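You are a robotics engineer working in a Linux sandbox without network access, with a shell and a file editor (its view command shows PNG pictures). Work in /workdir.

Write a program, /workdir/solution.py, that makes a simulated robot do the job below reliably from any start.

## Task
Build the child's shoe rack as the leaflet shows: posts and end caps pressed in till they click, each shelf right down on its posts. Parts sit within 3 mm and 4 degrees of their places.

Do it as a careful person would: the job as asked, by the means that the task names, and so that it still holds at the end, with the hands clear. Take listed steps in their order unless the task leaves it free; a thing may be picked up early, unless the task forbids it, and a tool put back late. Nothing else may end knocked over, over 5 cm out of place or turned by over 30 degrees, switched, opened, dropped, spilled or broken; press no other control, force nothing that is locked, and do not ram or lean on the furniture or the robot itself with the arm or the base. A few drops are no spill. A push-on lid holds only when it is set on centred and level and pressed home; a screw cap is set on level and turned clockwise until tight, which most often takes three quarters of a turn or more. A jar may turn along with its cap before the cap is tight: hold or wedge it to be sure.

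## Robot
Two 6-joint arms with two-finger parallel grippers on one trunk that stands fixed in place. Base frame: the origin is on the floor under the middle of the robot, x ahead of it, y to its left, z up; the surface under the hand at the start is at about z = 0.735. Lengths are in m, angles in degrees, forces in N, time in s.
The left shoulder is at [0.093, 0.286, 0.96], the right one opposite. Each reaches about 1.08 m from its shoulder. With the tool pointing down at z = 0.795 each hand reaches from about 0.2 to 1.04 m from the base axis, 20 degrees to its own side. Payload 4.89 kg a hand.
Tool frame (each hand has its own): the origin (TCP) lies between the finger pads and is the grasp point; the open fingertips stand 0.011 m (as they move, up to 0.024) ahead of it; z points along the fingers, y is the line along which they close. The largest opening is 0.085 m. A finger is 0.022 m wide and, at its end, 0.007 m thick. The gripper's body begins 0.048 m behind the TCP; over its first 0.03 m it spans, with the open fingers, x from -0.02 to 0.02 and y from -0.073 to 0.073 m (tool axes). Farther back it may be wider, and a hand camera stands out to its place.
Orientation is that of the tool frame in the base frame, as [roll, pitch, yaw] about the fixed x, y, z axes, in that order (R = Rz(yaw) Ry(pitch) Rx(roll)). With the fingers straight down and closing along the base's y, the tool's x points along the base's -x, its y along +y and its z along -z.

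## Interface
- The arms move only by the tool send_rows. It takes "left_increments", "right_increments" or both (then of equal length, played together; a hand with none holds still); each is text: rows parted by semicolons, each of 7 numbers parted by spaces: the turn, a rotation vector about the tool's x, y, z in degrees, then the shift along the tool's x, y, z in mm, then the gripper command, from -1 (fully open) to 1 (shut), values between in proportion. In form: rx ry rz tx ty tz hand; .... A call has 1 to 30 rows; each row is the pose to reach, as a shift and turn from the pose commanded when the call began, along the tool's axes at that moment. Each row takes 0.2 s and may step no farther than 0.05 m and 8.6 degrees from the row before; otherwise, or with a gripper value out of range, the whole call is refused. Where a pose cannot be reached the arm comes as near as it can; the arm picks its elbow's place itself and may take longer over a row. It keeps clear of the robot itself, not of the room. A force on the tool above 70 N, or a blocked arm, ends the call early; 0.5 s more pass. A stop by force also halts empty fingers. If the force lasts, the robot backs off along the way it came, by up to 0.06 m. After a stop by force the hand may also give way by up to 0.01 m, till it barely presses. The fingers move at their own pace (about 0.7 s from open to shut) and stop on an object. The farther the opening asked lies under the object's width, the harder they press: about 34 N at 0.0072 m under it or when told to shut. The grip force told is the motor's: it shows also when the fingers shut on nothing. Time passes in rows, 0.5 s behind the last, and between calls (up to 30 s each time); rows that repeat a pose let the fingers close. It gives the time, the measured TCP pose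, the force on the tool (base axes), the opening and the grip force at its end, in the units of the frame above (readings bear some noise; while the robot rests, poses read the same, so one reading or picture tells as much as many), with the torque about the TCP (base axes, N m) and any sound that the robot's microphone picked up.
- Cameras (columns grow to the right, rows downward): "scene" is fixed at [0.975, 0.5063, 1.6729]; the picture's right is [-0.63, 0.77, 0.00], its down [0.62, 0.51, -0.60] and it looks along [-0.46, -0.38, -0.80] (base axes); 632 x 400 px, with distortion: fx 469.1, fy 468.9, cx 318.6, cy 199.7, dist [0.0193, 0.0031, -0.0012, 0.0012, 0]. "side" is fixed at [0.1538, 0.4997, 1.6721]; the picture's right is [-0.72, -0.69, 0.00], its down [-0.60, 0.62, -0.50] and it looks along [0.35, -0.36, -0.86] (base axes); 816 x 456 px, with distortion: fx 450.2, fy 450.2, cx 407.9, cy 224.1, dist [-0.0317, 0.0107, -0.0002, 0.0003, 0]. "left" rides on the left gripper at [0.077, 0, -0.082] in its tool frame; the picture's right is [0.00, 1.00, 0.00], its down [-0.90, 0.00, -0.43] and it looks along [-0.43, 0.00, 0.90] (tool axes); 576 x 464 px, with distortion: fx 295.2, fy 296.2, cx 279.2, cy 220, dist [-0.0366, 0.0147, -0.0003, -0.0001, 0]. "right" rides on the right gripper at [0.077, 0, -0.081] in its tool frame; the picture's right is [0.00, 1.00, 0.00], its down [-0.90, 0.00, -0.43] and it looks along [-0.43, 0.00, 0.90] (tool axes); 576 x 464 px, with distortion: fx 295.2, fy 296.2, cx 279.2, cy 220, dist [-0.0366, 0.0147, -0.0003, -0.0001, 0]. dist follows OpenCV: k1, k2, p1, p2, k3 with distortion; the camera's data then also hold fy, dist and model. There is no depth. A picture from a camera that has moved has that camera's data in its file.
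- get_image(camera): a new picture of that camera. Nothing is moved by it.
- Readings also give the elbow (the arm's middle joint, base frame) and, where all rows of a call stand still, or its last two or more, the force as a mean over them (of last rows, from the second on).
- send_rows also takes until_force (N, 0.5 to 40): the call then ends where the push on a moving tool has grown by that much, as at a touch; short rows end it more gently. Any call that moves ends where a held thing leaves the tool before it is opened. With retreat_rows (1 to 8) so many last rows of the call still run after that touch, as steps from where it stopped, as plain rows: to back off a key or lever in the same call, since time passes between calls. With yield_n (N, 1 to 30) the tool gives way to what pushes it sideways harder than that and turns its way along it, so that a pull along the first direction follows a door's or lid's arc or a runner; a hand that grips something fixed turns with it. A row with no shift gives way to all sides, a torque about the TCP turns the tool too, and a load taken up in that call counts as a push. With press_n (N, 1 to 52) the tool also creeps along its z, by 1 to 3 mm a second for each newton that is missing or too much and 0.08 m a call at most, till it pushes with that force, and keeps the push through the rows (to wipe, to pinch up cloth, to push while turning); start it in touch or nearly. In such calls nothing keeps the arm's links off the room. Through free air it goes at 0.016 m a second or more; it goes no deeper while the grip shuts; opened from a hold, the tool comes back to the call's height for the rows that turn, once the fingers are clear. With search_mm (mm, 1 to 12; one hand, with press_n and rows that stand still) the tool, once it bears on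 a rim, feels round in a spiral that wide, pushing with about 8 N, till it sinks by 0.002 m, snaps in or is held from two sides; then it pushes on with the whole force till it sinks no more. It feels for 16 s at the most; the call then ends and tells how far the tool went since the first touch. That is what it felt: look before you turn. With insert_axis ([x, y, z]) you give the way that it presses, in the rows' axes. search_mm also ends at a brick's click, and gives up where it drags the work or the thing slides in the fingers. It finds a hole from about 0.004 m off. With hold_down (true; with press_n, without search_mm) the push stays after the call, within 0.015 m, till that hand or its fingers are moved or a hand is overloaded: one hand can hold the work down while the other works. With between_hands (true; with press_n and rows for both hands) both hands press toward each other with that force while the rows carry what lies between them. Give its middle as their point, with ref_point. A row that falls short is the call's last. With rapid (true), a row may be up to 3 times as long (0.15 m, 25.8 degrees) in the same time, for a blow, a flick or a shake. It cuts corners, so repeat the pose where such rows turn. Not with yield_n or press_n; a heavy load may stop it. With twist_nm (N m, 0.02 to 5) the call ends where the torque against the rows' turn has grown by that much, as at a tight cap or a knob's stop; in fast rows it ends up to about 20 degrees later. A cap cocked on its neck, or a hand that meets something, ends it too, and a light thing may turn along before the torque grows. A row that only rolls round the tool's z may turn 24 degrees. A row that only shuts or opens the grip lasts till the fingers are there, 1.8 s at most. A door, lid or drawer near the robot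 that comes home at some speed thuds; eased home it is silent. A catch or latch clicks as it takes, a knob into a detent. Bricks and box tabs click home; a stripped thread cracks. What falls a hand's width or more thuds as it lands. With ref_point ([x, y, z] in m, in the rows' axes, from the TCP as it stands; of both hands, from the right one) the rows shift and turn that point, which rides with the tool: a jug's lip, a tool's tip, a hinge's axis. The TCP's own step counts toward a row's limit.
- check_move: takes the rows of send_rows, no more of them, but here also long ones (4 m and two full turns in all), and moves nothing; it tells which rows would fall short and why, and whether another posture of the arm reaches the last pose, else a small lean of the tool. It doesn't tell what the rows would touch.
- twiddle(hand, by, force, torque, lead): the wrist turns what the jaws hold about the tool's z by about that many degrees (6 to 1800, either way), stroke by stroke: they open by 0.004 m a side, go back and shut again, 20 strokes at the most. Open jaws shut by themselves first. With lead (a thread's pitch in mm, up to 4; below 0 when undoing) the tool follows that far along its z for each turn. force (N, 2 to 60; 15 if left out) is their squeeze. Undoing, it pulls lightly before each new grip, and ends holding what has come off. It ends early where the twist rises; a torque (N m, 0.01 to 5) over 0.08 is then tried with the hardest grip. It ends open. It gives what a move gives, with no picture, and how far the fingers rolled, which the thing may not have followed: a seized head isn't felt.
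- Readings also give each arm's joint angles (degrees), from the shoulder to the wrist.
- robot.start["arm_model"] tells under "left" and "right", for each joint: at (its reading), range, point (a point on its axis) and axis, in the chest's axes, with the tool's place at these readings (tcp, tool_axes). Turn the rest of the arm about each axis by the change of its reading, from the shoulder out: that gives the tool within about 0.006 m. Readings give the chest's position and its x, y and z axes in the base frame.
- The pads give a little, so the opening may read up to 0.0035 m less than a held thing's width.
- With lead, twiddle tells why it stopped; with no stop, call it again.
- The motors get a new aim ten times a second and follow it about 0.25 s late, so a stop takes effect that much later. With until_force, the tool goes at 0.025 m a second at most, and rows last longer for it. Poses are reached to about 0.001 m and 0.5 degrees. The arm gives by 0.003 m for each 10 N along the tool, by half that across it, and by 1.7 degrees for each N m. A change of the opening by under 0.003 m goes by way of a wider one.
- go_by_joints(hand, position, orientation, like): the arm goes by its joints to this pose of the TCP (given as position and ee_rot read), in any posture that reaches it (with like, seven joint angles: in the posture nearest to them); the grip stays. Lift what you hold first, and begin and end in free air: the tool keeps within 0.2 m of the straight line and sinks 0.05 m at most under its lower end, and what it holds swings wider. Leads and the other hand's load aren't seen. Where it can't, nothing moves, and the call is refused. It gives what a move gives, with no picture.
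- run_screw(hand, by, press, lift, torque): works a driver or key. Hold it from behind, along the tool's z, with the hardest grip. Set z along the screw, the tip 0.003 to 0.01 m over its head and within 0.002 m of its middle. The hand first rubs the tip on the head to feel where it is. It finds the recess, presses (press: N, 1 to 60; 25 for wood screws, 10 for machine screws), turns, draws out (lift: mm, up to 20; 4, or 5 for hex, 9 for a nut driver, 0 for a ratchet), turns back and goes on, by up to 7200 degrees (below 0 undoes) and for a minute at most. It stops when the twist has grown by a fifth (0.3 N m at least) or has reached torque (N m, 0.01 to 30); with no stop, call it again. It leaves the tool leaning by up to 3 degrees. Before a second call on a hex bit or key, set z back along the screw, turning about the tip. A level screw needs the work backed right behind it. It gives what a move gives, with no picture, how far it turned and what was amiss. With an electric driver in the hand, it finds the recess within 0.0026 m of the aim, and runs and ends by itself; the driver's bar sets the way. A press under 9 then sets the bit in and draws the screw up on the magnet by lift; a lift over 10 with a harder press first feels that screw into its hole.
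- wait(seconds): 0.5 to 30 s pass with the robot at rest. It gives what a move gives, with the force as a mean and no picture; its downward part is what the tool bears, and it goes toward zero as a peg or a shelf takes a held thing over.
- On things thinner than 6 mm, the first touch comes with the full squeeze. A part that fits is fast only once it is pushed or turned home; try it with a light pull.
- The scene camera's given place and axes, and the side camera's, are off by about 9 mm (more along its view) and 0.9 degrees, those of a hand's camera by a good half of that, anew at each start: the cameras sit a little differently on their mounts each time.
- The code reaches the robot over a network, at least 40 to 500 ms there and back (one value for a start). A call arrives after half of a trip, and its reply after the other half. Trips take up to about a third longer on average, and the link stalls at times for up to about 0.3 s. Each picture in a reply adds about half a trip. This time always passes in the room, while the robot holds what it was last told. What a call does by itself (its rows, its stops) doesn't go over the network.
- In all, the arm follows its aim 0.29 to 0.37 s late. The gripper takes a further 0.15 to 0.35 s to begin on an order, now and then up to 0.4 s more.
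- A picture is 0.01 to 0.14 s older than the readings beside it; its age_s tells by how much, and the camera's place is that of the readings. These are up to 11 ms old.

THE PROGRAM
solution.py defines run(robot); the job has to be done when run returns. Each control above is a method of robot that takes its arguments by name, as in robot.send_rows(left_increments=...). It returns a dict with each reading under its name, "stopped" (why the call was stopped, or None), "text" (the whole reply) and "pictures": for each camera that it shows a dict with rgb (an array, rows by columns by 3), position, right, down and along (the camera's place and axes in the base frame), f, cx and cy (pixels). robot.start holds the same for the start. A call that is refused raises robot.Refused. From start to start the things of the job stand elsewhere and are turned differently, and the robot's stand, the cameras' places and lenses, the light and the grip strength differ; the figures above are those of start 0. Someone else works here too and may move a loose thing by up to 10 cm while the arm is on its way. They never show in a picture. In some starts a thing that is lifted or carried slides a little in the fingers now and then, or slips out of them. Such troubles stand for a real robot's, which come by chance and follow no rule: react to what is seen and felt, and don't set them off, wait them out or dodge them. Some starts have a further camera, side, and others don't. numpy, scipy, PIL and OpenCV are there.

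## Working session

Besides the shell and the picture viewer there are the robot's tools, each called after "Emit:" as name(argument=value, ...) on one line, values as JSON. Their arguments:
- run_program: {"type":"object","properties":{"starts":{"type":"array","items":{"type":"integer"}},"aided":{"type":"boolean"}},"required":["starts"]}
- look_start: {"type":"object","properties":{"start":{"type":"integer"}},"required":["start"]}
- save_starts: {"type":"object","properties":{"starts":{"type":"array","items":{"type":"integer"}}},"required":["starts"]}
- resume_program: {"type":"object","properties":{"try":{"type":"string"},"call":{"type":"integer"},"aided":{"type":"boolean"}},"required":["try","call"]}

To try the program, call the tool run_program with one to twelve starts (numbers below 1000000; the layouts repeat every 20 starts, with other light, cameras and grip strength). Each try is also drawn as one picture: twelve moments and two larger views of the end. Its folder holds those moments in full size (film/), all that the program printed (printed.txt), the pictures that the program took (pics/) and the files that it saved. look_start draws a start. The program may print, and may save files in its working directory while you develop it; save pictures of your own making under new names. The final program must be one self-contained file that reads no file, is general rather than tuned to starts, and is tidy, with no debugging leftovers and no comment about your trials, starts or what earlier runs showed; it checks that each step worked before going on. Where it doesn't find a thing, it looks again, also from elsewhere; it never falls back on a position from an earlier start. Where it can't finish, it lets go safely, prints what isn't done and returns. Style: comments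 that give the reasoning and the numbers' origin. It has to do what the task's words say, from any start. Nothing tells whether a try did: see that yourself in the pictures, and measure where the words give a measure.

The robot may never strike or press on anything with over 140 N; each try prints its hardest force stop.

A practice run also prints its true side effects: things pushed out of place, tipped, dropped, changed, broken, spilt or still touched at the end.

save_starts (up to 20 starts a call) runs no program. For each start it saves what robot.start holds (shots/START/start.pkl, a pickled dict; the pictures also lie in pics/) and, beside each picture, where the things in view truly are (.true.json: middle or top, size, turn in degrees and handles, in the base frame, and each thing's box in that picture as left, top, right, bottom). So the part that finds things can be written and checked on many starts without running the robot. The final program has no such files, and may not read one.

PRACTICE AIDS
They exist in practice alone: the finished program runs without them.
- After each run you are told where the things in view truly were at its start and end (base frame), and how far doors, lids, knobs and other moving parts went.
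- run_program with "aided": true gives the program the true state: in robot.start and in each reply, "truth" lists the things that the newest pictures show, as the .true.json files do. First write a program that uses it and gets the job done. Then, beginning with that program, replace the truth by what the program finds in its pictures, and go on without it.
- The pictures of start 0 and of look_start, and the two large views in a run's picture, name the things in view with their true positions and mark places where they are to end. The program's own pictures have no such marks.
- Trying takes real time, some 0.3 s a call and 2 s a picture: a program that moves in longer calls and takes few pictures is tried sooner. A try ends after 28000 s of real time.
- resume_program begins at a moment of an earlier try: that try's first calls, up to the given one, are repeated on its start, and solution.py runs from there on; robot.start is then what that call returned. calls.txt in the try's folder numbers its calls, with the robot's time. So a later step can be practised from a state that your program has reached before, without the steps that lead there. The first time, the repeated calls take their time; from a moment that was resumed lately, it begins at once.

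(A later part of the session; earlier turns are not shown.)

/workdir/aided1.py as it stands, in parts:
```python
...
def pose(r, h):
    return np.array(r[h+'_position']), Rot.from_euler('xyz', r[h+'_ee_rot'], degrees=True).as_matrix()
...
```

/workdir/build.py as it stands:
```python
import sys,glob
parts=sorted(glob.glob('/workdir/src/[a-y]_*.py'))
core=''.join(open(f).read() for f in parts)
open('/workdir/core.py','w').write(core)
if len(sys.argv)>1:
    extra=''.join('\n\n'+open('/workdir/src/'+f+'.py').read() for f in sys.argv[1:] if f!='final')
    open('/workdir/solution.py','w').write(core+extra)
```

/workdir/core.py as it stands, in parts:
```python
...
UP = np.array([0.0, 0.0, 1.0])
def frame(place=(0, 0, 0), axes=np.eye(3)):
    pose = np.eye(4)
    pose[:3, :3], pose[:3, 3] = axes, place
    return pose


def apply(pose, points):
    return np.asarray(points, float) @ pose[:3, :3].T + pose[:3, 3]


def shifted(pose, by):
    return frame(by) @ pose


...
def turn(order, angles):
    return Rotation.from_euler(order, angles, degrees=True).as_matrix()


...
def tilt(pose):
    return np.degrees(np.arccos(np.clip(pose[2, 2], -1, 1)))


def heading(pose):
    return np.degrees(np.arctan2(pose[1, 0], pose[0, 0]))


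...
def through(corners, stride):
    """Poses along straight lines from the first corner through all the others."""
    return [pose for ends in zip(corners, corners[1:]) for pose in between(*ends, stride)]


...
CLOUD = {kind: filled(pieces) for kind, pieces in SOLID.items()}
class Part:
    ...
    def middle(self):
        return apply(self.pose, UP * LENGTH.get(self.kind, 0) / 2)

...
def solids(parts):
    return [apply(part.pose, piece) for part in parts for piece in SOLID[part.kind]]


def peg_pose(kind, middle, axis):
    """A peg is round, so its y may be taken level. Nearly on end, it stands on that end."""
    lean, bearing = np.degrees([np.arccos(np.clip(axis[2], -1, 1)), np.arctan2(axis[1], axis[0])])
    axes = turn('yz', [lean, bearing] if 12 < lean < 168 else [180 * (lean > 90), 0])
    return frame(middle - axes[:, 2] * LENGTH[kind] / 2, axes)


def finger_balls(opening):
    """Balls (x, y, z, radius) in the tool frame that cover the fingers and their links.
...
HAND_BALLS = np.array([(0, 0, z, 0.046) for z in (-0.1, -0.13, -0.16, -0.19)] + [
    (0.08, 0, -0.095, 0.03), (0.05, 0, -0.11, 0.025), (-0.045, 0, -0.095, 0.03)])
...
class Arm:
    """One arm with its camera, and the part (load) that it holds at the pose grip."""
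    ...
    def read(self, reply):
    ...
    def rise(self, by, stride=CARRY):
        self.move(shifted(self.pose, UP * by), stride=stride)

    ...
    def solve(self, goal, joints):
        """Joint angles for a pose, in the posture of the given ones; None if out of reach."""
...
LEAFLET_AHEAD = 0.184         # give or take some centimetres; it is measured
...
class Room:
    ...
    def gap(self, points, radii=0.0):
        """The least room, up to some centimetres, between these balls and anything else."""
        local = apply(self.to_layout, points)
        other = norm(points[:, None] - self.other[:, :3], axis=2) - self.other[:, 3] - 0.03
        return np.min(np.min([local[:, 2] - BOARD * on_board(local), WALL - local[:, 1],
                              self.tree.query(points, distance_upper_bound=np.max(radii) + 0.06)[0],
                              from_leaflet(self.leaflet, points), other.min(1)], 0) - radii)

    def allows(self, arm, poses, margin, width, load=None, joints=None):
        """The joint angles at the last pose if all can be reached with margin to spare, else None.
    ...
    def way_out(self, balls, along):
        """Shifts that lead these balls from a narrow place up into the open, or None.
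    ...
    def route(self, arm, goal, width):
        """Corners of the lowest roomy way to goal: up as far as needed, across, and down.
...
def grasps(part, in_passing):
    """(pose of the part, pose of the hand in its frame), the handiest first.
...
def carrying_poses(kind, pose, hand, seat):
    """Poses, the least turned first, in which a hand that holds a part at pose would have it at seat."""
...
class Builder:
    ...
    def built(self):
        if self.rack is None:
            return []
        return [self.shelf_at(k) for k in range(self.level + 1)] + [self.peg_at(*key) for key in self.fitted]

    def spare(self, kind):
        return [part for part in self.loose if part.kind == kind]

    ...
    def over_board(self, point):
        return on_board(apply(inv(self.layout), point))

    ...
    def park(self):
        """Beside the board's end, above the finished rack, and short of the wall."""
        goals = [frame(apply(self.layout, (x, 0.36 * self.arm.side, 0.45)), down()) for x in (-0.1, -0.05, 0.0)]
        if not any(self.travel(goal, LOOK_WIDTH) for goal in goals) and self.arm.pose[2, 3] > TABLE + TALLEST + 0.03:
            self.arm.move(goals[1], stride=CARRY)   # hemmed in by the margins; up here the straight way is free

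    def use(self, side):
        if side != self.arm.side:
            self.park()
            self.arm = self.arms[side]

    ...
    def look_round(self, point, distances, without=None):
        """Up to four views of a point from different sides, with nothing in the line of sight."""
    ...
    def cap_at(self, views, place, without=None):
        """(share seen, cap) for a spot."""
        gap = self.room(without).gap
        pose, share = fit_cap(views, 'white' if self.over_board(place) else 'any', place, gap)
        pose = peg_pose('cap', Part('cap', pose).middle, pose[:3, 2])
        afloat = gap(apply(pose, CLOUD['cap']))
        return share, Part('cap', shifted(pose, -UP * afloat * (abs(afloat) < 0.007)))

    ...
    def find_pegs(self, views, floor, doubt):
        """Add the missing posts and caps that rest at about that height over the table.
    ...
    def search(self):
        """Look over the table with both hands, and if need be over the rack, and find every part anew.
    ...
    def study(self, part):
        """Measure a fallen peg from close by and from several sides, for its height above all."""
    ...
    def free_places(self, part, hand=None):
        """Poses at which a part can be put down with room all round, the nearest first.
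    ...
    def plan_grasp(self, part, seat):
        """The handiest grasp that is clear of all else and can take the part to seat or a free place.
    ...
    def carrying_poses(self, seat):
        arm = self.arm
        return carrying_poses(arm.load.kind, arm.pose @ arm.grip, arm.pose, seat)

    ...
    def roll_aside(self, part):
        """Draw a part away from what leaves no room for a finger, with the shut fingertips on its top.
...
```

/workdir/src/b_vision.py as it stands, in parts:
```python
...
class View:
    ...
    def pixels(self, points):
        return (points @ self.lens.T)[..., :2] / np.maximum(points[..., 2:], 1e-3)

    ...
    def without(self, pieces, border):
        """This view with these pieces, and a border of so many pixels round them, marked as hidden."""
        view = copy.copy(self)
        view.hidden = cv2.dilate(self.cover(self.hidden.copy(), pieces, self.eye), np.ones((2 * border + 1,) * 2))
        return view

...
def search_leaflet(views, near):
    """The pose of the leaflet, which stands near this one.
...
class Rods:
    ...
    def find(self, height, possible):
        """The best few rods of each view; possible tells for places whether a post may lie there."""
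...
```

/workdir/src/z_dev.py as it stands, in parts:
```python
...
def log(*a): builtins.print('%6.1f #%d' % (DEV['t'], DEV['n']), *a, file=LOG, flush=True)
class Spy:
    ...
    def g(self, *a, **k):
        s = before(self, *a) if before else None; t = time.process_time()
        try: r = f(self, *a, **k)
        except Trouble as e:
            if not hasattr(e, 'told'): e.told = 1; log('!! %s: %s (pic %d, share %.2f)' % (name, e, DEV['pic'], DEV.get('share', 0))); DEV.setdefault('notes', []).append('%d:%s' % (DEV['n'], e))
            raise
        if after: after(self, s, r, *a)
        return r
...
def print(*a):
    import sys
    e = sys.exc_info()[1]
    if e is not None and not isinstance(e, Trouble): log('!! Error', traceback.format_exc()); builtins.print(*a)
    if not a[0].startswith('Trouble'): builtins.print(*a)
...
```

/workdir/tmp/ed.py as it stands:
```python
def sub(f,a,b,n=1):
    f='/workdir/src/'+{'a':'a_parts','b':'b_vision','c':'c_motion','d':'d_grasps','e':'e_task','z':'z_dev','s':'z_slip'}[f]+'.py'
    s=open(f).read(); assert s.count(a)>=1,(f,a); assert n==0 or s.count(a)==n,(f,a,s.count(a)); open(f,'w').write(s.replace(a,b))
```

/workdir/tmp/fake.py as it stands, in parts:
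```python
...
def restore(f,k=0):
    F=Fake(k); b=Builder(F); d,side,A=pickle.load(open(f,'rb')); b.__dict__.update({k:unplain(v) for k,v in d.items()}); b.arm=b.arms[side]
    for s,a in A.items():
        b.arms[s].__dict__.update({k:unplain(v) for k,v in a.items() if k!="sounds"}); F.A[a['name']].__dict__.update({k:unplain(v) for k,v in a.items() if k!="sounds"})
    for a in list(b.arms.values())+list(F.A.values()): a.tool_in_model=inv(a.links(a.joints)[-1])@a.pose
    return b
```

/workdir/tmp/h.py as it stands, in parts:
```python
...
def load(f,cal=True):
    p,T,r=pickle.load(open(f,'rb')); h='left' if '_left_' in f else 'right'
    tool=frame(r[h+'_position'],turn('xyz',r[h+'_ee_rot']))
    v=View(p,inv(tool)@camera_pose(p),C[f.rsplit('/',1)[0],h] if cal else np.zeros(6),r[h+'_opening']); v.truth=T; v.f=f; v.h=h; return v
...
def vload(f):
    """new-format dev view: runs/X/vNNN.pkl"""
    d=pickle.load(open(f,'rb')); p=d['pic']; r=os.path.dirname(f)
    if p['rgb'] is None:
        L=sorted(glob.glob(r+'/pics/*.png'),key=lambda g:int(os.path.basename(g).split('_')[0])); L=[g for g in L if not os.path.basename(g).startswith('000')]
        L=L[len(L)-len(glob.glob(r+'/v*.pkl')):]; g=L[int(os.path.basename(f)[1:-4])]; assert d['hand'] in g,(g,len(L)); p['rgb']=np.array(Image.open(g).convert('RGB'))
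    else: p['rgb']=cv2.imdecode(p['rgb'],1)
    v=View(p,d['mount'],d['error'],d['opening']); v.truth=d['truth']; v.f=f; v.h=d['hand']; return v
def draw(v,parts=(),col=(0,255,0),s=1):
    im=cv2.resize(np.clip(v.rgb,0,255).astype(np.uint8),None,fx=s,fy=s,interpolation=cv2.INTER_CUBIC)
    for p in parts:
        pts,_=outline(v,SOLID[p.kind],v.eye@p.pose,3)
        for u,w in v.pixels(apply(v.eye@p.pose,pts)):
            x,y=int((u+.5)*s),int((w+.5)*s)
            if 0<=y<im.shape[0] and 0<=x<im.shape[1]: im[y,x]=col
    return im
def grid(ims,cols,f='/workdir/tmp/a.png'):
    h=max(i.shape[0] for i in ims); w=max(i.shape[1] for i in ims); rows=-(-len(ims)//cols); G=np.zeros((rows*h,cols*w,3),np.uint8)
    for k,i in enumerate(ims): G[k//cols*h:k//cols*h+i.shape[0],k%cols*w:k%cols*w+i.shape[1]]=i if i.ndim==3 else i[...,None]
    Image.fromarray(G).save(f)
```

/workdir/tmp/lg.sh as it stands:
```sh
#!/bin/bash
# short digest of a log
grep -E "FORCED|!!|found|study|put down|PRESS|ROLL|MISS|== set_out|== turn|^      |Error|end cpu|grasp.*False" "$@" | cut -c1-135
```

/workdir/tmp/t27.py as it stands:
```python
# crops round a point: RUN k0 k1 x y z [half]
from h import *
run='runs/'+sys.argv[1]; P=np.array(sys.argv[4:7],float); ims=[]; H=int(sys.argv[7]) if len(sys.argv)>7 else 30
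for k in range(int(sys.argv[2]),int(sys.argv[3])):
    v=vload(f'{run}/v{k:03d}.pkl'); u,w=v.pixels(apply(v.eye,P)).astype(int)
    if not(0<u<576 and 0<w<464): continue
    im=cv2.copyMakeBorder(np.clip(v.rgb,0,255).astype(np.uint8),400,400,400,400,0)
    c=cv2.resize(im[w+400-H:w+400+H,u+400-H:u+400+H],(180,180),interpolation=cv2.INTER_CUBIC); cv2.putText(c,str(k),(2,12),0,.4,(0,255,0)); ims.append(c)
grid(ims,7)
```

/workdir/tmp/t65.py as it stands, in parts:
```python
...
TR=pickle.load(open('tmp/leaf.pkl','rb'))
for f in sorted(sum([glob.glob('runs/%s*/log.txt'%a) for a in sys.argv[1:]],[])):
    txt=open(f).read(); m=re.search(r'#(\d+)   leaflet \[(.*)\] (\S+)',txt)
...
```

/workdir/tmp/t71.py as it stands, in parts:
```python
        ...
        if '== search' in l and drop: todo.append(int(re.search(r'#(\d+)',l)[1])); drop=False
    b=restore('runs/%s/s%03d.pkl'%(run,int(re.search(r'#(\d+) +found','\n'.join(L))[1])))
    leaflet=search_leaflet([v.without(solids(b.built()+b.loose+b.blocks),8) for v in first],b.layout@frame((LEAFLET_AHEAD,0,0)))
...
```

```bash
cd /workdir && cat > tmp/t72.py <<'E'
from fake import *
import re
run='043_start73'
def views(run,ks): return [vload('runs/%s/v%03d.pkl'%(run,k)) for k in ks]
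first=views(run,range(11,19))
b=restore('runs/%s/s171.pkl'%run,13); b.loose=[p for p in b.loose if not p.fallen]
b0=restore('runs/%s/s042.pkl'%run,13)
b.leaflet=search_leaflet([v.without(solids(b0.built()+b0.loose+b0.blocks),8) for v in first],b.layout@frame((LEAFLET_AHEAD,0,0)))
b.first_views=first; V=views(run,range(45,53)); b.find_pegs(V,0,0)
p=[p for p in b.loose if p.fallen][0]; print(apply(inv(b.layout),p.middle),p.pose[:3,2], (inv(b.layout)@b.leaflet)[:2,3],heading(b.leaflet))
Arm.look=lambda a:a.pose
b.use(1)
try: print([ (x[:3,3], 180-tilt(x)) for x in b.look_round(p.middle,(.22,.32,.42),p)])
except Trouble as e: print(e)
t=time.time(); r=b.plan_grasp(p,None); print(time.time()-t, r and (180-tilt(p.pose@r[0]),180-tilt(r[0]),r[0][:3,3],r[1][-1],r[2]))
for y in (.50,.53,.56,.584):
  for x in (-.1,.1,.3):
    for yaw in (0,30,60,90):
        yy=min(y,.584-.07*np.sin(np.radians(yaw)))
        p.pose=peg_pose('post',apply(b.layout,(x,yy,.0095)),turn('z',yaw)[:,0]); t=time.time(); r=b.plan_grasp(p,None)
        print(x,round(yy,3),yaw,'%.0fs'%(time.time()-t),r and (round(180-tilt(p.pose@r[0])),round(180-tilt(r[0]))),end=' | ')
    print()
E
timeout 550 tmp/r tmp/t72.py
```

```text
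[0.31 0.56 0.01] [-0.86  0.51  0.04] [ 0.17 -0.06] -6.84891378203748Traceback (most recent call last):
  File "<string>", line 2, in <module>
    import sys; sys.path.insert(0,'/workdir/tmp'); sys.argv=sys.argv[1:]; exec(open(sys.argv[0]).read())
                                                                          ~~~~^^^^^^^^^^^^^^^^^^^^^^^^^^
  File "<string>", line 13, in <module>
  File "/workdir/core.py", line 1120, in look_round
    if view:
       ^^^^
ValueError: The truth value of an array with more than one element is ambiguous. Use a.any() or a.all()
```

```bash
cd /workdir && sed -i 's/^Arm.look=.*/Arm.look=lambda a:[a.pose]/; s/\[ (x\[:3,3\], 180-tilt(x)) for x in/[ (x[0][:3,3], round(180-tilt(x[0]))) for x in/' tmp/t72.py && timeout 570 tmp/r tmp/t72.py
```

```text
[0.31 0.56 0.01] [-0.86  0.51  0.04] [ 0.17 -0.06] -6.84891378203748
[(array([0.84, 0.49, 0.85]), 30), (array([0.86, 0.5 , 0.85]), 20)]
5.887860536575317 None
-0.1 0.5 0 3s (15, 90) | -0.1 0.5 30 1s (20, 70) | -0.1 0.5 60 1s (35, 55) | -0.1 0.5 90 1s (35, 55) | 
0.1 0.5 0 7s (25, 70) | 0.1 0.5 30 1s (35, 55) | 0.1 0.5 60 1s (20, 70) | 0.1 0.5 90 3s (25, 70) | 
0.3 0.5 0 11s None | 0.3 0.5 30 1s (20, 70) | 0.3 0.5 60 1s (20, 70) | 0.3 0.5 90 1s (45, 45) | 
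-0.1 0.53 0 8s (25, 70) | -0.1 0.53 30 8s (25, 70) | -0.1 0.523 60 1s (35, 55) | -0.1 0.514 90 1s (35, 55) | 
0.1 0.53 0 6s (30, 90) | 0.1 0.53 30 1s (35, 55) | 0.1 0.523 60 1s (35, 55) | 0.1 0.514 90 2s (20, 70) | 
0.3 0.53 0 9s None | 0.3 0.53 30 3s (25, 70) | 0.3 0.523 60 1s (20, 70) | 0.3 0.514 90 1s (45, 45) | 
-0.1 0.56 0 6s (30, 90) | -0.1 0.549 30 5s (25, 70) | -0.1 0.523 60 1s (35, 55) | -0.1 0.514 90 1s (35, 55) | 
0.1 0.56 0 6s (30, 90) | 0.1 0.549 30 1s (45, 45) | 0.1 0.523 60 1s (35, 55) | 0.1 0.514 90 2s (20, 70) | 
0.3 0.56 0 9s None | 0.3 0.549 30 3s (25, 70) | 0.3 0.523 60 1s (20, 70) | 0.3 0.514 90 1s (45, 45) | 
-0.1 0.584 0 5s None | -0.1 0.549 30 5s (25, 70) | -0.1 0.523 60 1s (35, 55) | -0.1 0.514 90 1s (35, 55) | 
0.1 0.584 0 5s None | 0.1 0.549 30 1s (45, 45) | 0.1 0.523 60 1s (35, 55) | 0.1 0.514 90 2s (20, 70) | 
0.3 0.584 0 5s None | 0.3 0.549 30 3s (25, 70) | 0.3 0.523 60 1s (20, 70) | 0.3 0.514 90 1s (45, 45) | 
```

```bash
cd /workdir && python3 - <<'E'
s=open('tmp/t72.py').read()
s=s[:s.index('t=time.time(); r=b.plan_grasp')]+'''
P0=p.pose.copy()
import copy as cp
def tryroll(pose):
    p.pose=pose.copy(); m=p.middle; log=[]
    mv=Arm.move
    def rec(a,*g,**k): log.append(g[-1]); return mv(a,*g,**k)
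    Arm.move=rec; r=b.roll_aside(p); Arm.move=mv
    print(apply(inv(b.layout),m),r,(p.middle-m)*1e3,log and round(180-tilt(log[-1])) if r else '')
    b.arm.rise(.3); b.park()
tryroll(P0)
for x in (-.1,.1,.3):
    for y in (.56,.584): tryroll(peg_pose('post',apply(b.layout,(x,y,.0095)),np.array([1.,0,0])))
'''
open('tmp/t73.py','w').write(s)
E
timeout 570 tmp/r tmp/t73.py
```

```text
[0.31 0.56 0.01] [-0.86  0.51  0.04] [ 0.17 -0.06] -6.84891378203748
[(array([0.84, 0.49, 0.85]), 30), (array([0.86, 0.5 , 0.85]), 20)]
[0.31 0.56 0.01] False [0. 0. 0.] 
unreachable [0.86 0.5  1.15]
[-0.1   0.56  0.01] True [14.  0.  0.] 40
[-0.1   0.58  0.01] False [0. 0. 0.] 
unreachable [0.45 0.35 1.49]
[0.1  0.56 0.01] True [14.  0.  0.] 40
[0.1  0.58 0.01] False [0. 0. 0.] 
unreachable [0.45 0.35 1.49]
[0.3  0.56 0.01] True [14.  0.  0.] 40
[0.3  0.58 0.01] False [0. 0. 0.] 
unreachable [0.45 0.35 1.49]
```

```bash
cd /workdir && python3 - <<'E'
s=open('tmp/t72.py').read()
s=s[:s.index('t=time.time(); r=b.plan_grasp')]+'''
from collections import Counter
def diag(part):
    arm,room=b.arm,b.room(part); C=Counter(); wide=.036; width=wide; margin=.0012
    for pose,grasp in grasps(part,True):
        hand=pose@grasp; balls=np.vstack([finger_balls(width),HAND_BALLS])
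        if room.gap(apply(hand,balls[:,:3]),balls[:,3])<margin: C['hand']+=1; continue
        if arm.solve(hand,arm.joints) is None: C['reach']+=1; continue
        j=room.allows(arm,[hand],margin,width)
        if j is None: C['body']+=1; continue
        if not any(room.allows(arm, [end, shifted(end, (0.02, 0, 0.05))], 0, wide, joints=j) is not None for place in b.free_places(part,None) for end in carrying_poses(part.kind, pose, hand, place)): C['end']+=1; continue
        cloud = apply(pose, CLOUD[part.kind][::7])
        way = room.way_out(np.vstack([np.c_[apply(hand, balls[:, :3]), balls[:, 3]],np.c_[cloud, np.full(len(cloud), -0.003)]]), pose[:3, 2])
        if way is None: C['way']+=1; continue
        corners = [hand] + [shifted(hand, shift) for shift in way + [way[-1] + UP * 0.14]]
        if room.allows(arm, through(corners, 0.02), margin, width) is None: C['up']+=1; continue
        if not room.route(arm, corners[-2], width): C['route']+=1; continue
        C['ok']+=1
    print(C)
print(b.arm.pose[:3,3],b.arm.joints)
diag(p); b.park(); print(b.arm.pose[:3,3],b.arm.joints); diag(p)
p.pose=peg_pose('post',apply(b.layout,(.3,.5,.0095)),np.array([1.,0,0])); diag(p)
'''
open('tmp/t73.py','w').write(s)
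E
timeout 570 tmp/r tmp/t73.py
```

```text
[0.31 0.56 0.01] [-0.86  0.51  0.04] [ 0.17 -0.06] -6.84891378203748
[(array([0.84, 0.49, 0.85]), 30), (array([0.86, 0.5 , 0.85]), 20)]
[0.86 0.5  0.85] [ -9.12  50.56   0.    63.3  117.11 109.76  80.32]
Counter({'hand': 1953, 'reach': 21, 'body': 6})
[0.45 0.35 1.19] [ -9.9  -15.52   0.    97.12  81.68  89.97  -9.89]
Counter({'hand': 1953, 'reach': 21, 'body': 6})
Counter({'hand': 1950, 'reach': 98, 'body': 52})
```

```bash
cd /workdir && tmp/lg.sh runs/043_start69/log.txt | tail -32; tmp/r tmp/t27.py 043_start69 195 245 .496 .231 .756 40
```

```text
 387.3 #234   study p77 post [ 517.9 -155.6  752.3] yaw 6.3 tilt 90.6 vs truth [-0.1 -0.6 -0.7] tilt 90
 413.0 #244   put down post [ 661.3 -307.9  805. ] yaw -0.0 tilt 0.0 vs truth [-0.7  0.1 -0. ] tilt 0
 615.4 #375 FORCED red [-24.1 -66.6 359.8]
 676.2 #411   found p128 cpu 30 missing 0 0 
      red [469.1 -88.1 927.8] yaw -19.7 tilt 4.2 vs truth [-0.9 -1.1 -0.2] tilt 4
 676.2 #411 == set_out level 1 8
 718.6 #424   put down red [ 409.7 -310.7  761. ] yaw -0.0 tilt 0.0 vs truth [ 0.7  0.3 -0. ] tilt 0
 802.5 #475   PRESS short -0.3 snap
 806.7 #477 !! locate: the cap is not where it was (pic 142, share 0.42)
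 891.6 #528   found p166 cpu 33 missing 0 0
 919.8 #538 FORCED cap [-126.8 -232.2   59. ]
 947.1 #558   found p176 cpu 3 missing 0 0
 970.5 #570 FORCED cap [  3.  229.4 226.5]
1040.3 #615   found p198 cpu 19 missing 0 0 
      cap [553.8 146.2 757.7] yaw 180.0 tilt 180.0 vs truth [-0.2  0.2 -0.3] tilt 180
1081.9 #635   PRESS short 0.6 snap
1081.9 #635 == set_out level 2 10
1097.5 #643   study p206 cap [554.4 146.1 757.7] yaw 180.0 tilt 180.0 vs truth [ 0.4  0.1 -0.3] tilt 180
1139.6 #653   put down cap [502.2 231.4 761.5] yaw 105.5 tilt 90.2 vs truth [6.2 0.4 5.5] tilt 74
1139.6 #653 == set_out level 2 10
1148.0 #661 !! study: no cap lies where one seemed to (pic 210, share 0.33)
1234.3 #713   found p234 cpu 35 missing 0 0
1234.3 #713 == set_out level 2 10
1262.5 #722 !! study: no cap lies where one seemed to (pic 238, share 0.33)
1334.4 #766   found p258 cpu 17 missing 0 0 
      cap [495.1 230.5 756.3] yaw 14.6 tilt 74.4 vs truth [-0.9 -0.5  0.3] tilt 74
1379.3 #792   PRESS short 0.3 snap
1379.3 #792 == set_out level 2 11
1390.6 #801   study p266 cap [496.3 230.8 756.9] yaw 9.2 tilt 84.9 vs truth [ 0.3 -0.2  0.9] tilt 74
1410.5 #811   put down cap [501.7 231.9 757.7] yaw -0.0 tilt 0.0 vs truth [-3.3 -0.1 -0.3] tilt 0
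1443.4 #834   PRESS short 1.0 snap
1447.8 #837 end cpu 249
```

View /workdir/tmp/a.png

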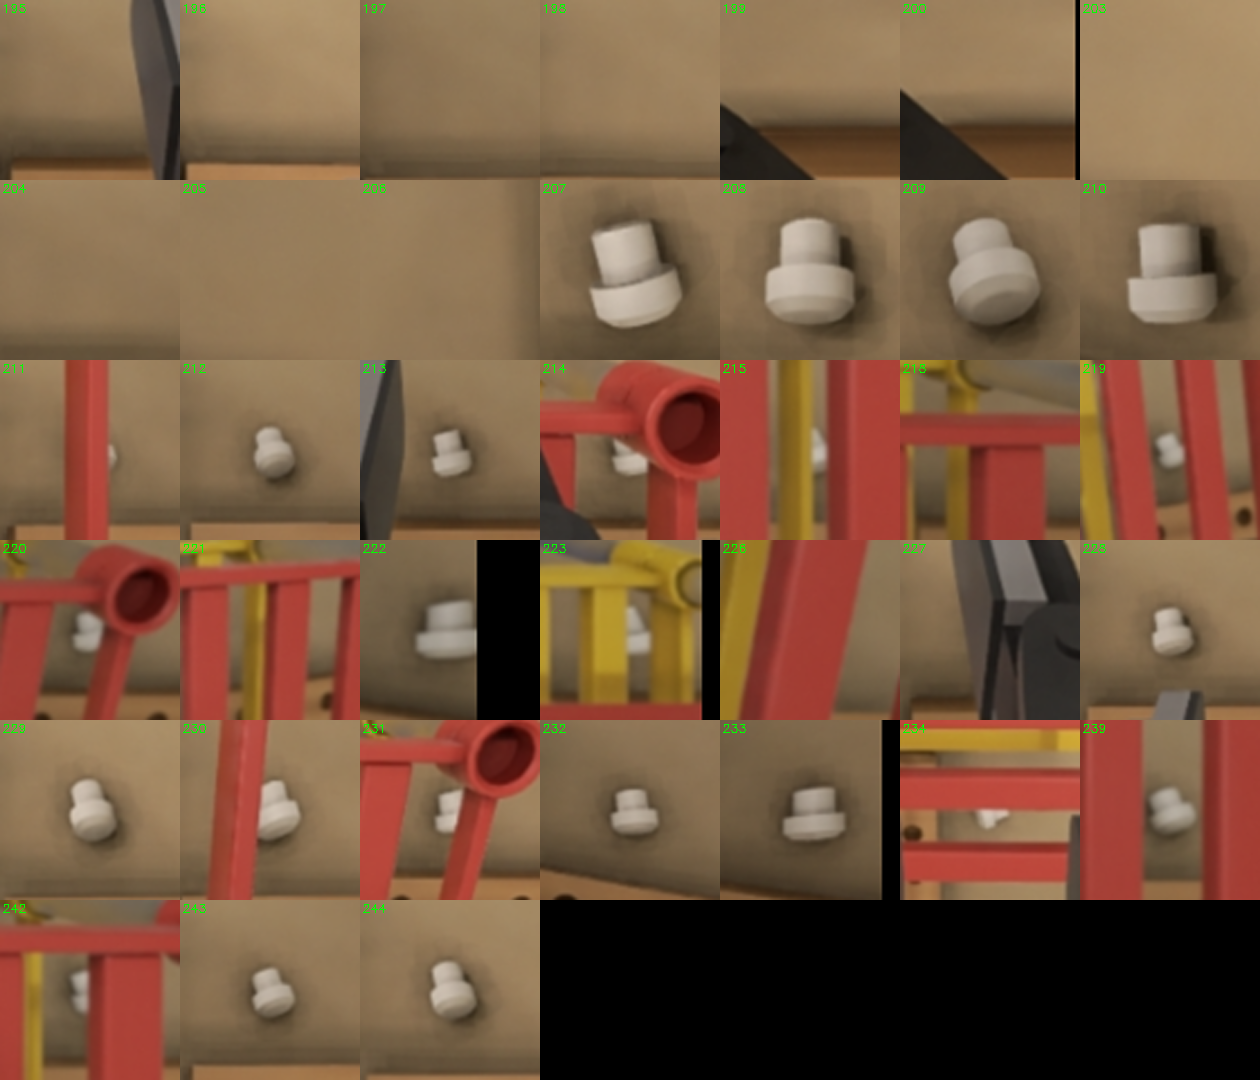

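```bash
cd /workdir && cat > tmp/e1.py <<'E'
from ed import sub
sub('e','''            share, cap = self.cap_at(views, part.middle + part.pose[:3, 2] * 0.003, part)
            part.pose = cap.pose
''','''            floor = part.middle[2] - self.layout[2, 3] - 0.03
            spots = self.spots(views, 'cap', floor) if self.over_board(part.middle) else []
            places = [place for _, place, _ in spots if norm(place - part.middle) < 0.025]   # it may have rolled
            share, cap = max((self.cap_at(views, place, part)
                              for place in [part.middle + part.pose[:3, 2] * 0.003] + places[:1]), key=first)
            part.pose = cap.pose
''')
sub('a','''UP = np.array([0.0, 0.0, 1.0])
''','''UP = np.array([0.0, 0.0, 1.0])
first = operator.itemgetter(0)   # things are ranked as (score, thing, ...)
''')
sub('a','import itertools\n','import itertools\nimport operator\n')
E
tmp/r tmp/e1.py; grep -n "first\b" src/[a-e]_*.py | grep -v "#" | cut -c1-170; grep -n "key=lambda" src/[a-e]_*.py | cut -c1-200
```

```text
src/a_parts.py:91:    """Poses along straight lines from the first corner through all the others."""
src/b_vision.py:185:    """Refine a pose; gives it and the share of the first mark's outline that the pictures bear out.
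src/b_vision.py:261:    """(score, place) of the summits of a plan of scores, best first."""
src/b_vision.py:305:    Gives (score, place, the four views that show it best) for each, the clearest first.
src/b_vision.py:385:        """Level rods at that height through the grey pixels at which edges run one way, best first."""
src/c_motion.py:61:        for first in range(0, len(poses), 30):
src/c_motion.py:62:            reply = self.robot.send_rows(**self.rows(poses[first:first + 30]), **guard)
src/c_motion.py:115:        elbow, first, second = self.joint_points(self.links(joints))[3:6]
src/c_motion.py:117:        return np.vstack([np.c_[np.linspace(elbow, first, 6), np.full(6, 0.06)],
src/c_motion.py:118:                          np.c_[[second, (first + second) / 2, (second + wrist) / 2, wrist], np.full(4, 0.065)],
src/d_grasps.py:26:    """(pose of the part, pose of the hand in its frame), the handiest first.
src/d_grasps.py:76:    """Poses, the least turned first, in which a hand that holds a part at pose would have it at seat."""
src/e_task.py:89:        """A cap off the board can't be measured from one view, so like a fallen part it is set out first."""
src/e_task.py:377:                              for place in [part.middle + part.pose[:3, 2] * 0.003] + places[:1]), key=first)
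src/e_task.py:433:        """Poses at which a part can be put down with room all round, the nearest first.
src/e_task.py:554:        """Take the load over the first seat that can be reached, and give that seat."""
src/e_task.py:754:            """Posts that stand free go first, and none round the rack; the working hand's side, far before near."""
src/e_task.py:816:        """Do the next thing that the leaflet asks for, or what that needs first."""
src/b_vision.py:205:    return max(poses, key=lambda pose: outline_score(views, looks, pose, reach))
src/b_vision.py:264:    return sorted(((score[i, j], corner + (i * CELL, j * CELL, 0)) for i, j in cells), key=lambda p: -p[0])
src/b_vision.py:316:    return sorted(spots, key=lambda spot: -spot[0])
src/b_vision.py:336:    return max(fits, key=lambda found: found[0])[1:]
src/b_vision.py:452:    return max(found, key=lambda one: one[0])[1]
src/d_grasps.py:62:    ranked = sorted(((strain(*pair), pair) for pair in itertools.product(poses, choices)), key=lambda one: one[0])
src/e_task.py:226:        views = sorted(views, key=lambda view: -np.sum((cue_of(view.rgb, shelf.name) > HUE[shelf.name][1]) > view.hidden))[:5]
src/e_task.py:233:                                                        for guess in guesses], key=lambda found: found[1])
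src/e_task.py:260:        for rating, part in sorted(map(doubted, rated), key=lambda pair: -pair[0]):
src/e_task.py:335:            self.locate_rack(sorted(views, key=lambda view: norm(view.place - self.rack[:3, 3]))[:3])
src/e_task.py:357:        feet = np.array(sorted((post.pose[:3, 3] for post in self.spare('post')), key=lambda foot: foot[1]))
src/e_task.py:405:        for guess in sorted(guesses, key=lambda guess: moved(guess, part.pose, part.kind))[:3] + [part.pose]:
src/e_task.py:446:                       key=lambda pose: norm(pose[:3, 3] - part.middle))
src/e_task.py:699:        bearings = sorted(range(0, 360, 30), key=lambda bearing: -room.gap(cloud + turn('z', bearing) @ (0.008, 0, 0.02)))
src/e_task.py:764:        part, corner = min(itertools.product(pegs, self.empty_sockets()), key=lambda pair: effort(*pair))
```

```bash
cd /workdir && cat > tmp/e1.py <<'E'
from ed import sub
sub('e','''            share, cap = max((self.cap_at(views, place, part)
                              for place in [part.middle + part.pose[:3, 2] * 0.003] + places[:1]), key=first)
''','''            places = [part.middle + part.pose[:3, 2] * 0.003] + places[:1]
            share, cap = max((self.cap_at(views, place, part) for place in places), key=lambda found: found[0])
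''')
sub('a','''first = operator.itemgetter(0)   # things are ranked as (score, thing, ...)
''','')
sub('a','import itertools\nimport operator\n','import itertools\n')
E
tmp/r tmp/e1.py; python3 build.py; cat > tmp/t74.py <<'E'
# replay every study of a cap
from fake import *
import re
for f in sorted(sum([glob.glob('runs/%s*/log.txt'%a) for a in sys.argv[1:]],[])):
    r=os.path.dirname(f); L=open(f).read().split('\n')
    if not os.path.exists(r+'/pics'): continue
    for i,l in enumerate(L):
        m=re.search(r'study p(\d+) cap',l) or re.search(r'study: no cap.*pic (\d+)',l)
        if not m: continue
        n=[int(re.search(r'#(\d+)',x)[1]) for x in L[:i] if '== set_out' in x][-1]
        b=restore(r+'/s%03d.pkl'%n); k=int(m[1]); V=[]
        try:
            while pickle.load(open(r+'/v%03d.pkl'%k,'rb'))['n']>n and len(V)<4 and k>=0: V.append(vload(r+'/v%03d.pkl'%k)); k-=1
        except Exception as e: pass
        if len(V)<2: continue
        def off(p): return sum(norm(v.pixels(apply(v.eye,p.middle))-v.lens[:2,2]) for v in V)
        p=min(b.spare('cap'),key=off); b.look_round=lambda *a:V[::-1]; m0=p.middle
        T=[t for v in V for t in v.truth or [] if 'cap' in t['name']]
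        try: b.study(p); res='ok'
        except Trouble: res='FAIL'
        t=T and min(T,key=lambda t:norm(p.middle-t['centre']))
        print(r[5:],n,res,t and 'prior e%d now e%.1f t%d/%d'%(norm(m0-t['centre'])*1e3,norm(p.middle-t['centre'])*1e3,tilt(p.pose),t['tilt']),'| was',l[l.find('vs truth'):] if 'vs truth' in l else 'fail',flush=True)
E
tmp/r tmp/t74.py 026 027 030 039 043 2>&1 | cut -c1-130
```

```text
026_start18 480 ok prior e333 now e335.2 t180/0 | was fail
026_start18 535 FAIL prior e324 now e331.5 t91/0 | was fail
026_start18 672 FAIL prior e335 now e333.6 t180/0 | was fail
026_start18 728 FAIL prior e309 now e312.1 t90/0 | was fail
026_start18 906 FAIL prior e339 now e348.0 t72/0 | was fail
026_start18 961 FAIL prior e315 now e312.1 t180/0 | was fail
026_start18 1019 FAIL prior e311 now e313.1 t88/0 | was fail
026_start18 1128 FAIL prior e290 now e286.7 t180/0 | was fail
026_start2 454 ok prior e0 now e0.6 t74/74 | was vs truth [ 0.5 -0.2  0.3] tilt 74
027_start27 341 FAIL prior e338 now e340.9 t91/0 | was fail
027_start27 401 FAIL prior e305 now e303.7 t71/0 | was fail
027_start27 459 FAIL prior e349 now e351.3 t72/0 | was fail
027_start27 532 FAIL prior e314 now e316.0 t89/0 | was fail
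027_start27 692 FAIL prior e317 now e315.5 t180/0 | was fail
027_start27 751 FAIL prior e314 now e313.8 t74/0 | was fail
027_start27 858 FAIL prior e286 now e285.9 t88/0 | was fail
027_start27 917 FAIL prior e315 now e310.5 t90/0 | was fail
039_start26 324 ok prior e2 now e1.6 t74/74 | was vs truth [-1.4 -0.2  0.6] tilt 74
039_start26 539 ok prior e1 now e0.9 t73/74 | was vs truth [-0.7  0.1  0.5] tilt 74
039_start26 595 ok prior e2 now e0.7 t180/180 | was vs truth [ 0.2 -0.6  0.2] tilt 180
039_start26 614 ok prior e5 now e1.3 t79/74 | was vs truth [-0.9  0.   0.9] tilt 74
039_start26 680 ok prior e2 now e1.5 t74/74 | was vs truth [-1.4 -0.2  0.6] tilt 74
039_start26 723 FAIL prior e18 now e12.2 t85/74 | was fail
039_start26 774 ok prior e1 now e1.2 t90/90 | was vs truth [ 1.  -0.5  0.4] tilt 90
039_start26 793 ok prior e1 now e1.0 t73/74 | was vs truth [-0.8  0.3  0.5] tilt 74
039_start26 872 ok prior e1 now e1.0 t74/74 | was vs truth [-0.9  0.2  0.5] tilt 74
043_start67 283 ok prior e12 now e2.6 t0/0 | was fail
043_start68 427 FAIL prior e226 now e225.6 t180/0 | was fail
043_start68 503 FAIL prior e220 now e222.8 t75/0 | was fail
043_start68 529 FAIL prior e263 now e261.3 t180/0 | was fail
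043_start69 635 ok prior e0 now e0.5 t180/180 | was vs truth [ 0.4  0.1 -0.3] tilt 180
043_start69 653 ok prior e8 now e0.4 t75/74 | was fail
043_start69 713 FAIL prior e282 now e286.6 t91/0 | was fail
043_start69 792 ok prior e1 now e0.9 t84/74 | was vs truth [ 0.3 -0.2  0.9] tilt 74
```

```bash
cd /workdir && grep -B6 -A3 "pic 142" runs/043_start69/log.txt | cut -c1-150; grep -B6 -A3 "pic 157" runs/043_start71/log.txt | cut -c1-150; cat > tmp/t75.py <<'E'
from fake import *
ims=[]
for r,k,n in (('043_start69',142,475),('043_start71',157,None)):
    v=vload(f'runs/{r}/v{k:03d}.pkl'); N=pickle.load(open(v.f,'rb'))['n']
    n=max(int(os.path.basename(s)[1:-4]) for s in glob.glob(f'runs/{r}/s*.pkl') if int(os.path.basename(s)[1:-4])<=N)
    b=restore(f'runs/{r}/s{n:03d}.pkl'); ims.append(draw(v,b.spare('cap'),(255,0,0),1))
    for p in b.spare('cap'): print(p.middle*1e3,round(tilt(p.pose)))
    print([(t['centre'],t['tilt']) for t in v.truth if 'cap' in t['name']])
grid(ims,2)
E
tmp/r tmp/t75.py
```

```text
 793.1 #469   push short 2.3  
 798.4 #473   settle 1 miss 0.4
 801.4 #474     r [ 598.7 -129.7 1105.4] [-1.0, -1.1, 22.6] 0.0 30  snap
 802.5 #475   PRESS short -0.3 snap
 802.5 #475 == fit_peg level 2 9
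 802.5 #475   grasp right [ 0.  0. 30.] slant 0 at [ 0.   0.  33.5] way (1, array([ 0.,  0., 50.])) w 40 cpu 0.3
 806.7 #477 !! locate: the cap is not where it was (pic 142, share 0.42)
 809.3 #478 == search level 2 9
 830.9 #495   rack p150 0.79 d [0.7 0.2 0.6] red [ 502.    -8.9 1049. ] yaw 0.0 tilt 0.0 vs truth [-0.  -0.9 -0. ] tilt 0
 875.3 #520   rack p162 0.80 d [-0.2  0.1  0.4] red [ 501.7   -8.7 1049.4] yaw -0.1 tilt 0.0 vs truth [-0.3 -0.7  0.4] tilt 0
1016.1 #595   push short 1.8  
1020.9 #599   settle 1 miss 0.5
1023.8 #600     l [ 547.7  163.2 1105.2] [-0.3, -1.9, 26.6] 0.0 30  snap
1024.8 #601   PRESS short -1.0 snap
1024.8 #601 == fit_peg level 2 9
1024.8 #601   grasp left [ 0.  0. 30.] slant 0 at [ 0.   0.  33.5] way (1, array([ 0.,  0., 50.])) w 40 cpu 0.3
1029.0 #603 !! locate: the cap is not where it was (pic 157, share 0.48)
1031.5 #604 == search level 2 9
1055.2 #621   rack p165 0.91 d [ 0.2  0.4 -0.5] red [ 451.4   41.9 1049.4] yaw 0.3 tilt 0.0 vs truth [ 0.4 -0.1  0.4] tilt 0
1101.4 #646   rack p177 0.88 d [-0.1  0.1  0.4] red [ 451.3   42.  1049.8] yaw 0.3 tilt 0.0 vs truth [0.3 0.  0.8] tilt 0
[337.23 124.28 757.74] 0
[337.51  11.21 757.74] 0
[326.18 -41.52 769.24] 0
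[([0.338, 0.125, 0.758], 0), ([0.338, 0.012, 0.758], 0), ([0.327, -0.038, 0.758], 0), ([0.598, -0.129, 1.067], 0)]
[296.52 -82.63 758.22] 0
[276.88  12.08 758.22] 0
[276.46  71.58 765.31] 0
[([0.546, 0.164, 1.067], 0), ([0.277, 0.072, 0.758], 0), ([0.277, 0.012, 0.758], 0), ([0.297, -0.082, 0.758], 0)]
```

View /workdir/tmp/a.png

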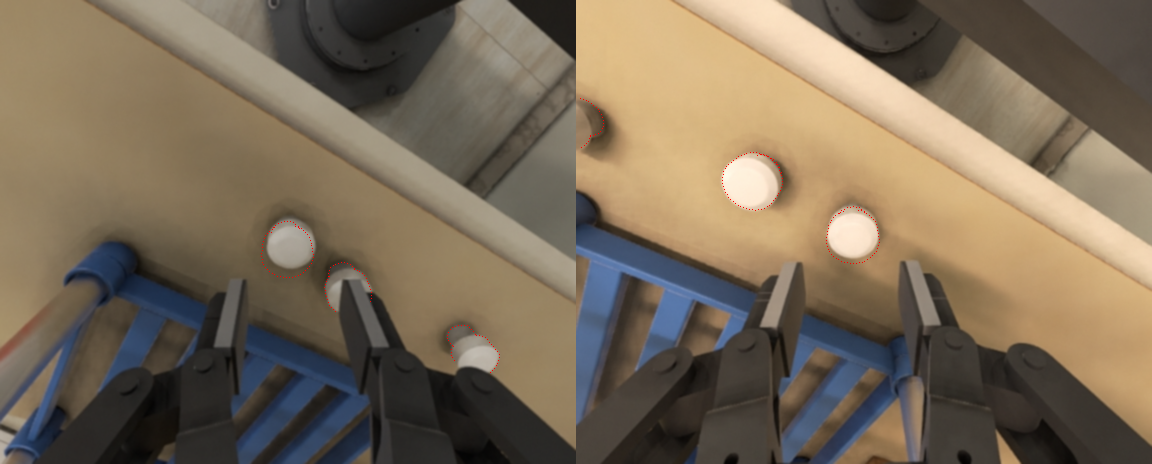

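```bash
cd /workdir && cat > tmp/t76.py <<'E'
# cap fits in surveys: errors against the truth
from fake import *
import re
def views(run,ks): return [vload('runs/%s/v%03d.pkl'%(run,k)) for k in ks]
tot=bad=0
for run in sys.argv[1:]:
    txt=open('runs/%s/log.txt'%run).read(); N={k:pickle.load(open('runs/%s/v%03d.pkl'%(run,k),'rb')) for k in range(len(glob.glob('runs/%s/v*.pkl'%run)))}
    k1=int(re.search(r'found p(\d+)',txt)[1]); n1=int(re.search(r'#(\d+) +found',txt)[1])
    todo=[n1]+[int(x) for x in re.findall(r'#(\d+) == search',txt) if int(x)>n1][:6]
    for n in todo:
        b=restore('runs/%s/s%03d.pkl'%(run,n)); V=views(run,[k for k in range(1,k1+1) if N[k]['error'].any()][:8] if n==n1 else [k for k in N if N[k]['n']>n][:8])
        b.loose=[p for p in b.loose if p.kind!='cap' and p.name!=(b.arm.load and b.arm.load.name)]; b.arm.load=None
        T=[t for v in V for t in v.truth or [] if 'cap' in t['name'] and t['centre'][2]<.8]; out=[]; G=0; t0=time.time()
        if not T: continue
        done=[]
        for _,place,best in b.spots(V,'cap',0):
            if not b.over_board(place): continue
            s,p=b.cap_at(best,place); t=min(T,key=lambda t:norm(p.middle-t['centre'])); e=norm(p.middle-t['centre'])*1e3
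            if e>25: G=max(G,s); continue
            tot+=1
            if e>3 or abs(tilt(p.pose)-t['tilt'])>20 or s<.72: out.append('e%d t%d/%d s%.2f'%(e,tilt(p.pose),t['tilt'],s)); bad+=1
        if out or G>.5: print(run,n,out,'ghost %.2f'%G,flush=True)
print(bad,'of',tot)
E
cat > tmp/r76.sh <<'E'
(tmp/r tmp/t76.py 026_start10 026_start2 026_start18 042_start24 042_start58 043_start66 043_start67 030_start22 030_start24 > tmp/o1.txt 2>&1 & tmp/r tmp/t76.py 043_start68 043_start69 043_start71 043_start73 042_start59 042_start55 030_start25 > tmp/o2.txt 2>&1; wait); cat tmp/o1.txt tmp/o2.txt | cut -c1-160
E
time bash tmp/r76.sh
```

```text
026_start10 42 ['e7 t0/0 s0.78', 'e17 t180/0 s0.65'] ghost 0.00
026_start10 86 ['e1 t0/0 s0.71'] ghost 0.54
026_start10 153 ['e12 t180/0 s0.78', 'e13 t180/0 s0.78'] ghost 0.40
026_start10 205 ['e18 t180/0 s0.55', 'e13 t180/0 s0.82'] ghost 0.42
026_start2 54 ['e22 t0/0 s0.46'] ghost 0.17
026_start2 66 ['e22 t180/0 s0.64'] ghost 0.27
026_start2 96 ['e17 t0/0 s0.55', 'e22 t180/0 s0.72'] ghost 0.30
026_start2 251 [] ghost 0.51
026_start18 42 ['e19 t180/0 s0.82'] ghost 0.00
026_start18 90 ['e18 t0/0 s0.56'] ghost 0.25
026_start18 204 [] ghost 0.61
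042_start58 66 ['e20 t180/0 s0.77'] ghost 0.00
043_start66 277 [] ghost 0.51
043_start67 42 ['e17 t180/0 s0.79'] ghost 0.00
043_start67 127 ['e7 t0/0 s0.33', 'e15 t180/0 s0.81'] ghost 0.00
043_start67 293 ['e20 t180/0 s0.67'] ghost 0.00
18 of 149
043_start68 54 ['e13 t180/0 s0.77', 'e14 t180/0 s0.81'] ghost 0.36
043_start68 82 ['e14 t180/0 s0.83'] ghost 0.00
043_start68 120 ['e14 t180/0 s0.88', 'e16 t180/0 s0.70'] ghost 0.38
043_start68 204 ['e14 t180/0 s0.76'] ghost 0.00
043_start68 388 ['e1 t0/0 s0.68', 'e1 t0/0 s0.58'] ghost 0.00
043_start68 410 ['e1 t0/0 s0.71', 'e7 t0/0 s0.56', 'e24 t180/0 s0.45'] ghost 0.00
043_start68 437 ['e1 t0/0 s0.56'] ghost 0.00
043_start69 54 ['e16 t180/0 s0.71'] ghost 0.22
043_start69 82 ['e15 t180/0 s0.79'] ghost 0.46
043_start69 123 ['e17 t180/0 s0.64'] ghost 0.20
043_start69 208 ['e15 t180/0 s0.84'] ghost 0.44
043_start69 377 ['e10 t0/0 s0.37', 'e3 t87/0 s0.44', 'e18 t88/0 s0.25'] ghost 0.32
043_start69 541 ['e17 t0/0 s0.48'] ghost 0.00
043_start71 42 ['e1 t0/0 s0.72', 'e14 t180/0 s0.82'] ghost 0.00
043_start71 102 ['e2 t0/0 s0.71', 'e16 t180/0 s0.76'] ghost 0.35
043_start71 195 ['e20 t180/0 s0.67'] ghost 0.41
043_start71 287 ['e0 t0/0 s0.61', 'e21 t180/0 s0.53', 'e15 t180/0 s0.80'] ghost 0.00
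043_start71 493 ['e0 t0/0 s0.60', 'e1 t0/0 s0.66', 'e1 t0/0 s0.71', 'e20 t90/0 s0.16'] ghost 0.30
043_start71 604 ['e9 t0/0 s0.67'] ghost 0.30
043_start71 659 ['e1 t0/0 s0.55', 'e3 t0/0 s0.76'] ghost 0.00
043_start73 42 ['e14 t180/0 s0.83'] ghost 0.00
043_start73 146 ['e19 t0/0 s0.56'] ghost 0.38
043_start73 209 ['e22 t0/0 s0.49'] ghost 0.29
043_start73 260 ['e15 t0/0 s0.62'] ghost 0.30
043_start73 332 ['e18 t0/0 s0.57'] ghost 0.21
042_start59 54 ['e18 t180/0 s0.74'] ghost 0.24
042_start55 42 ['e20 t180/0 s0.69'] ghost 0.00
42 of 145
real	1m38.783s
user	3m3.165s
sys	0m5.748s
```

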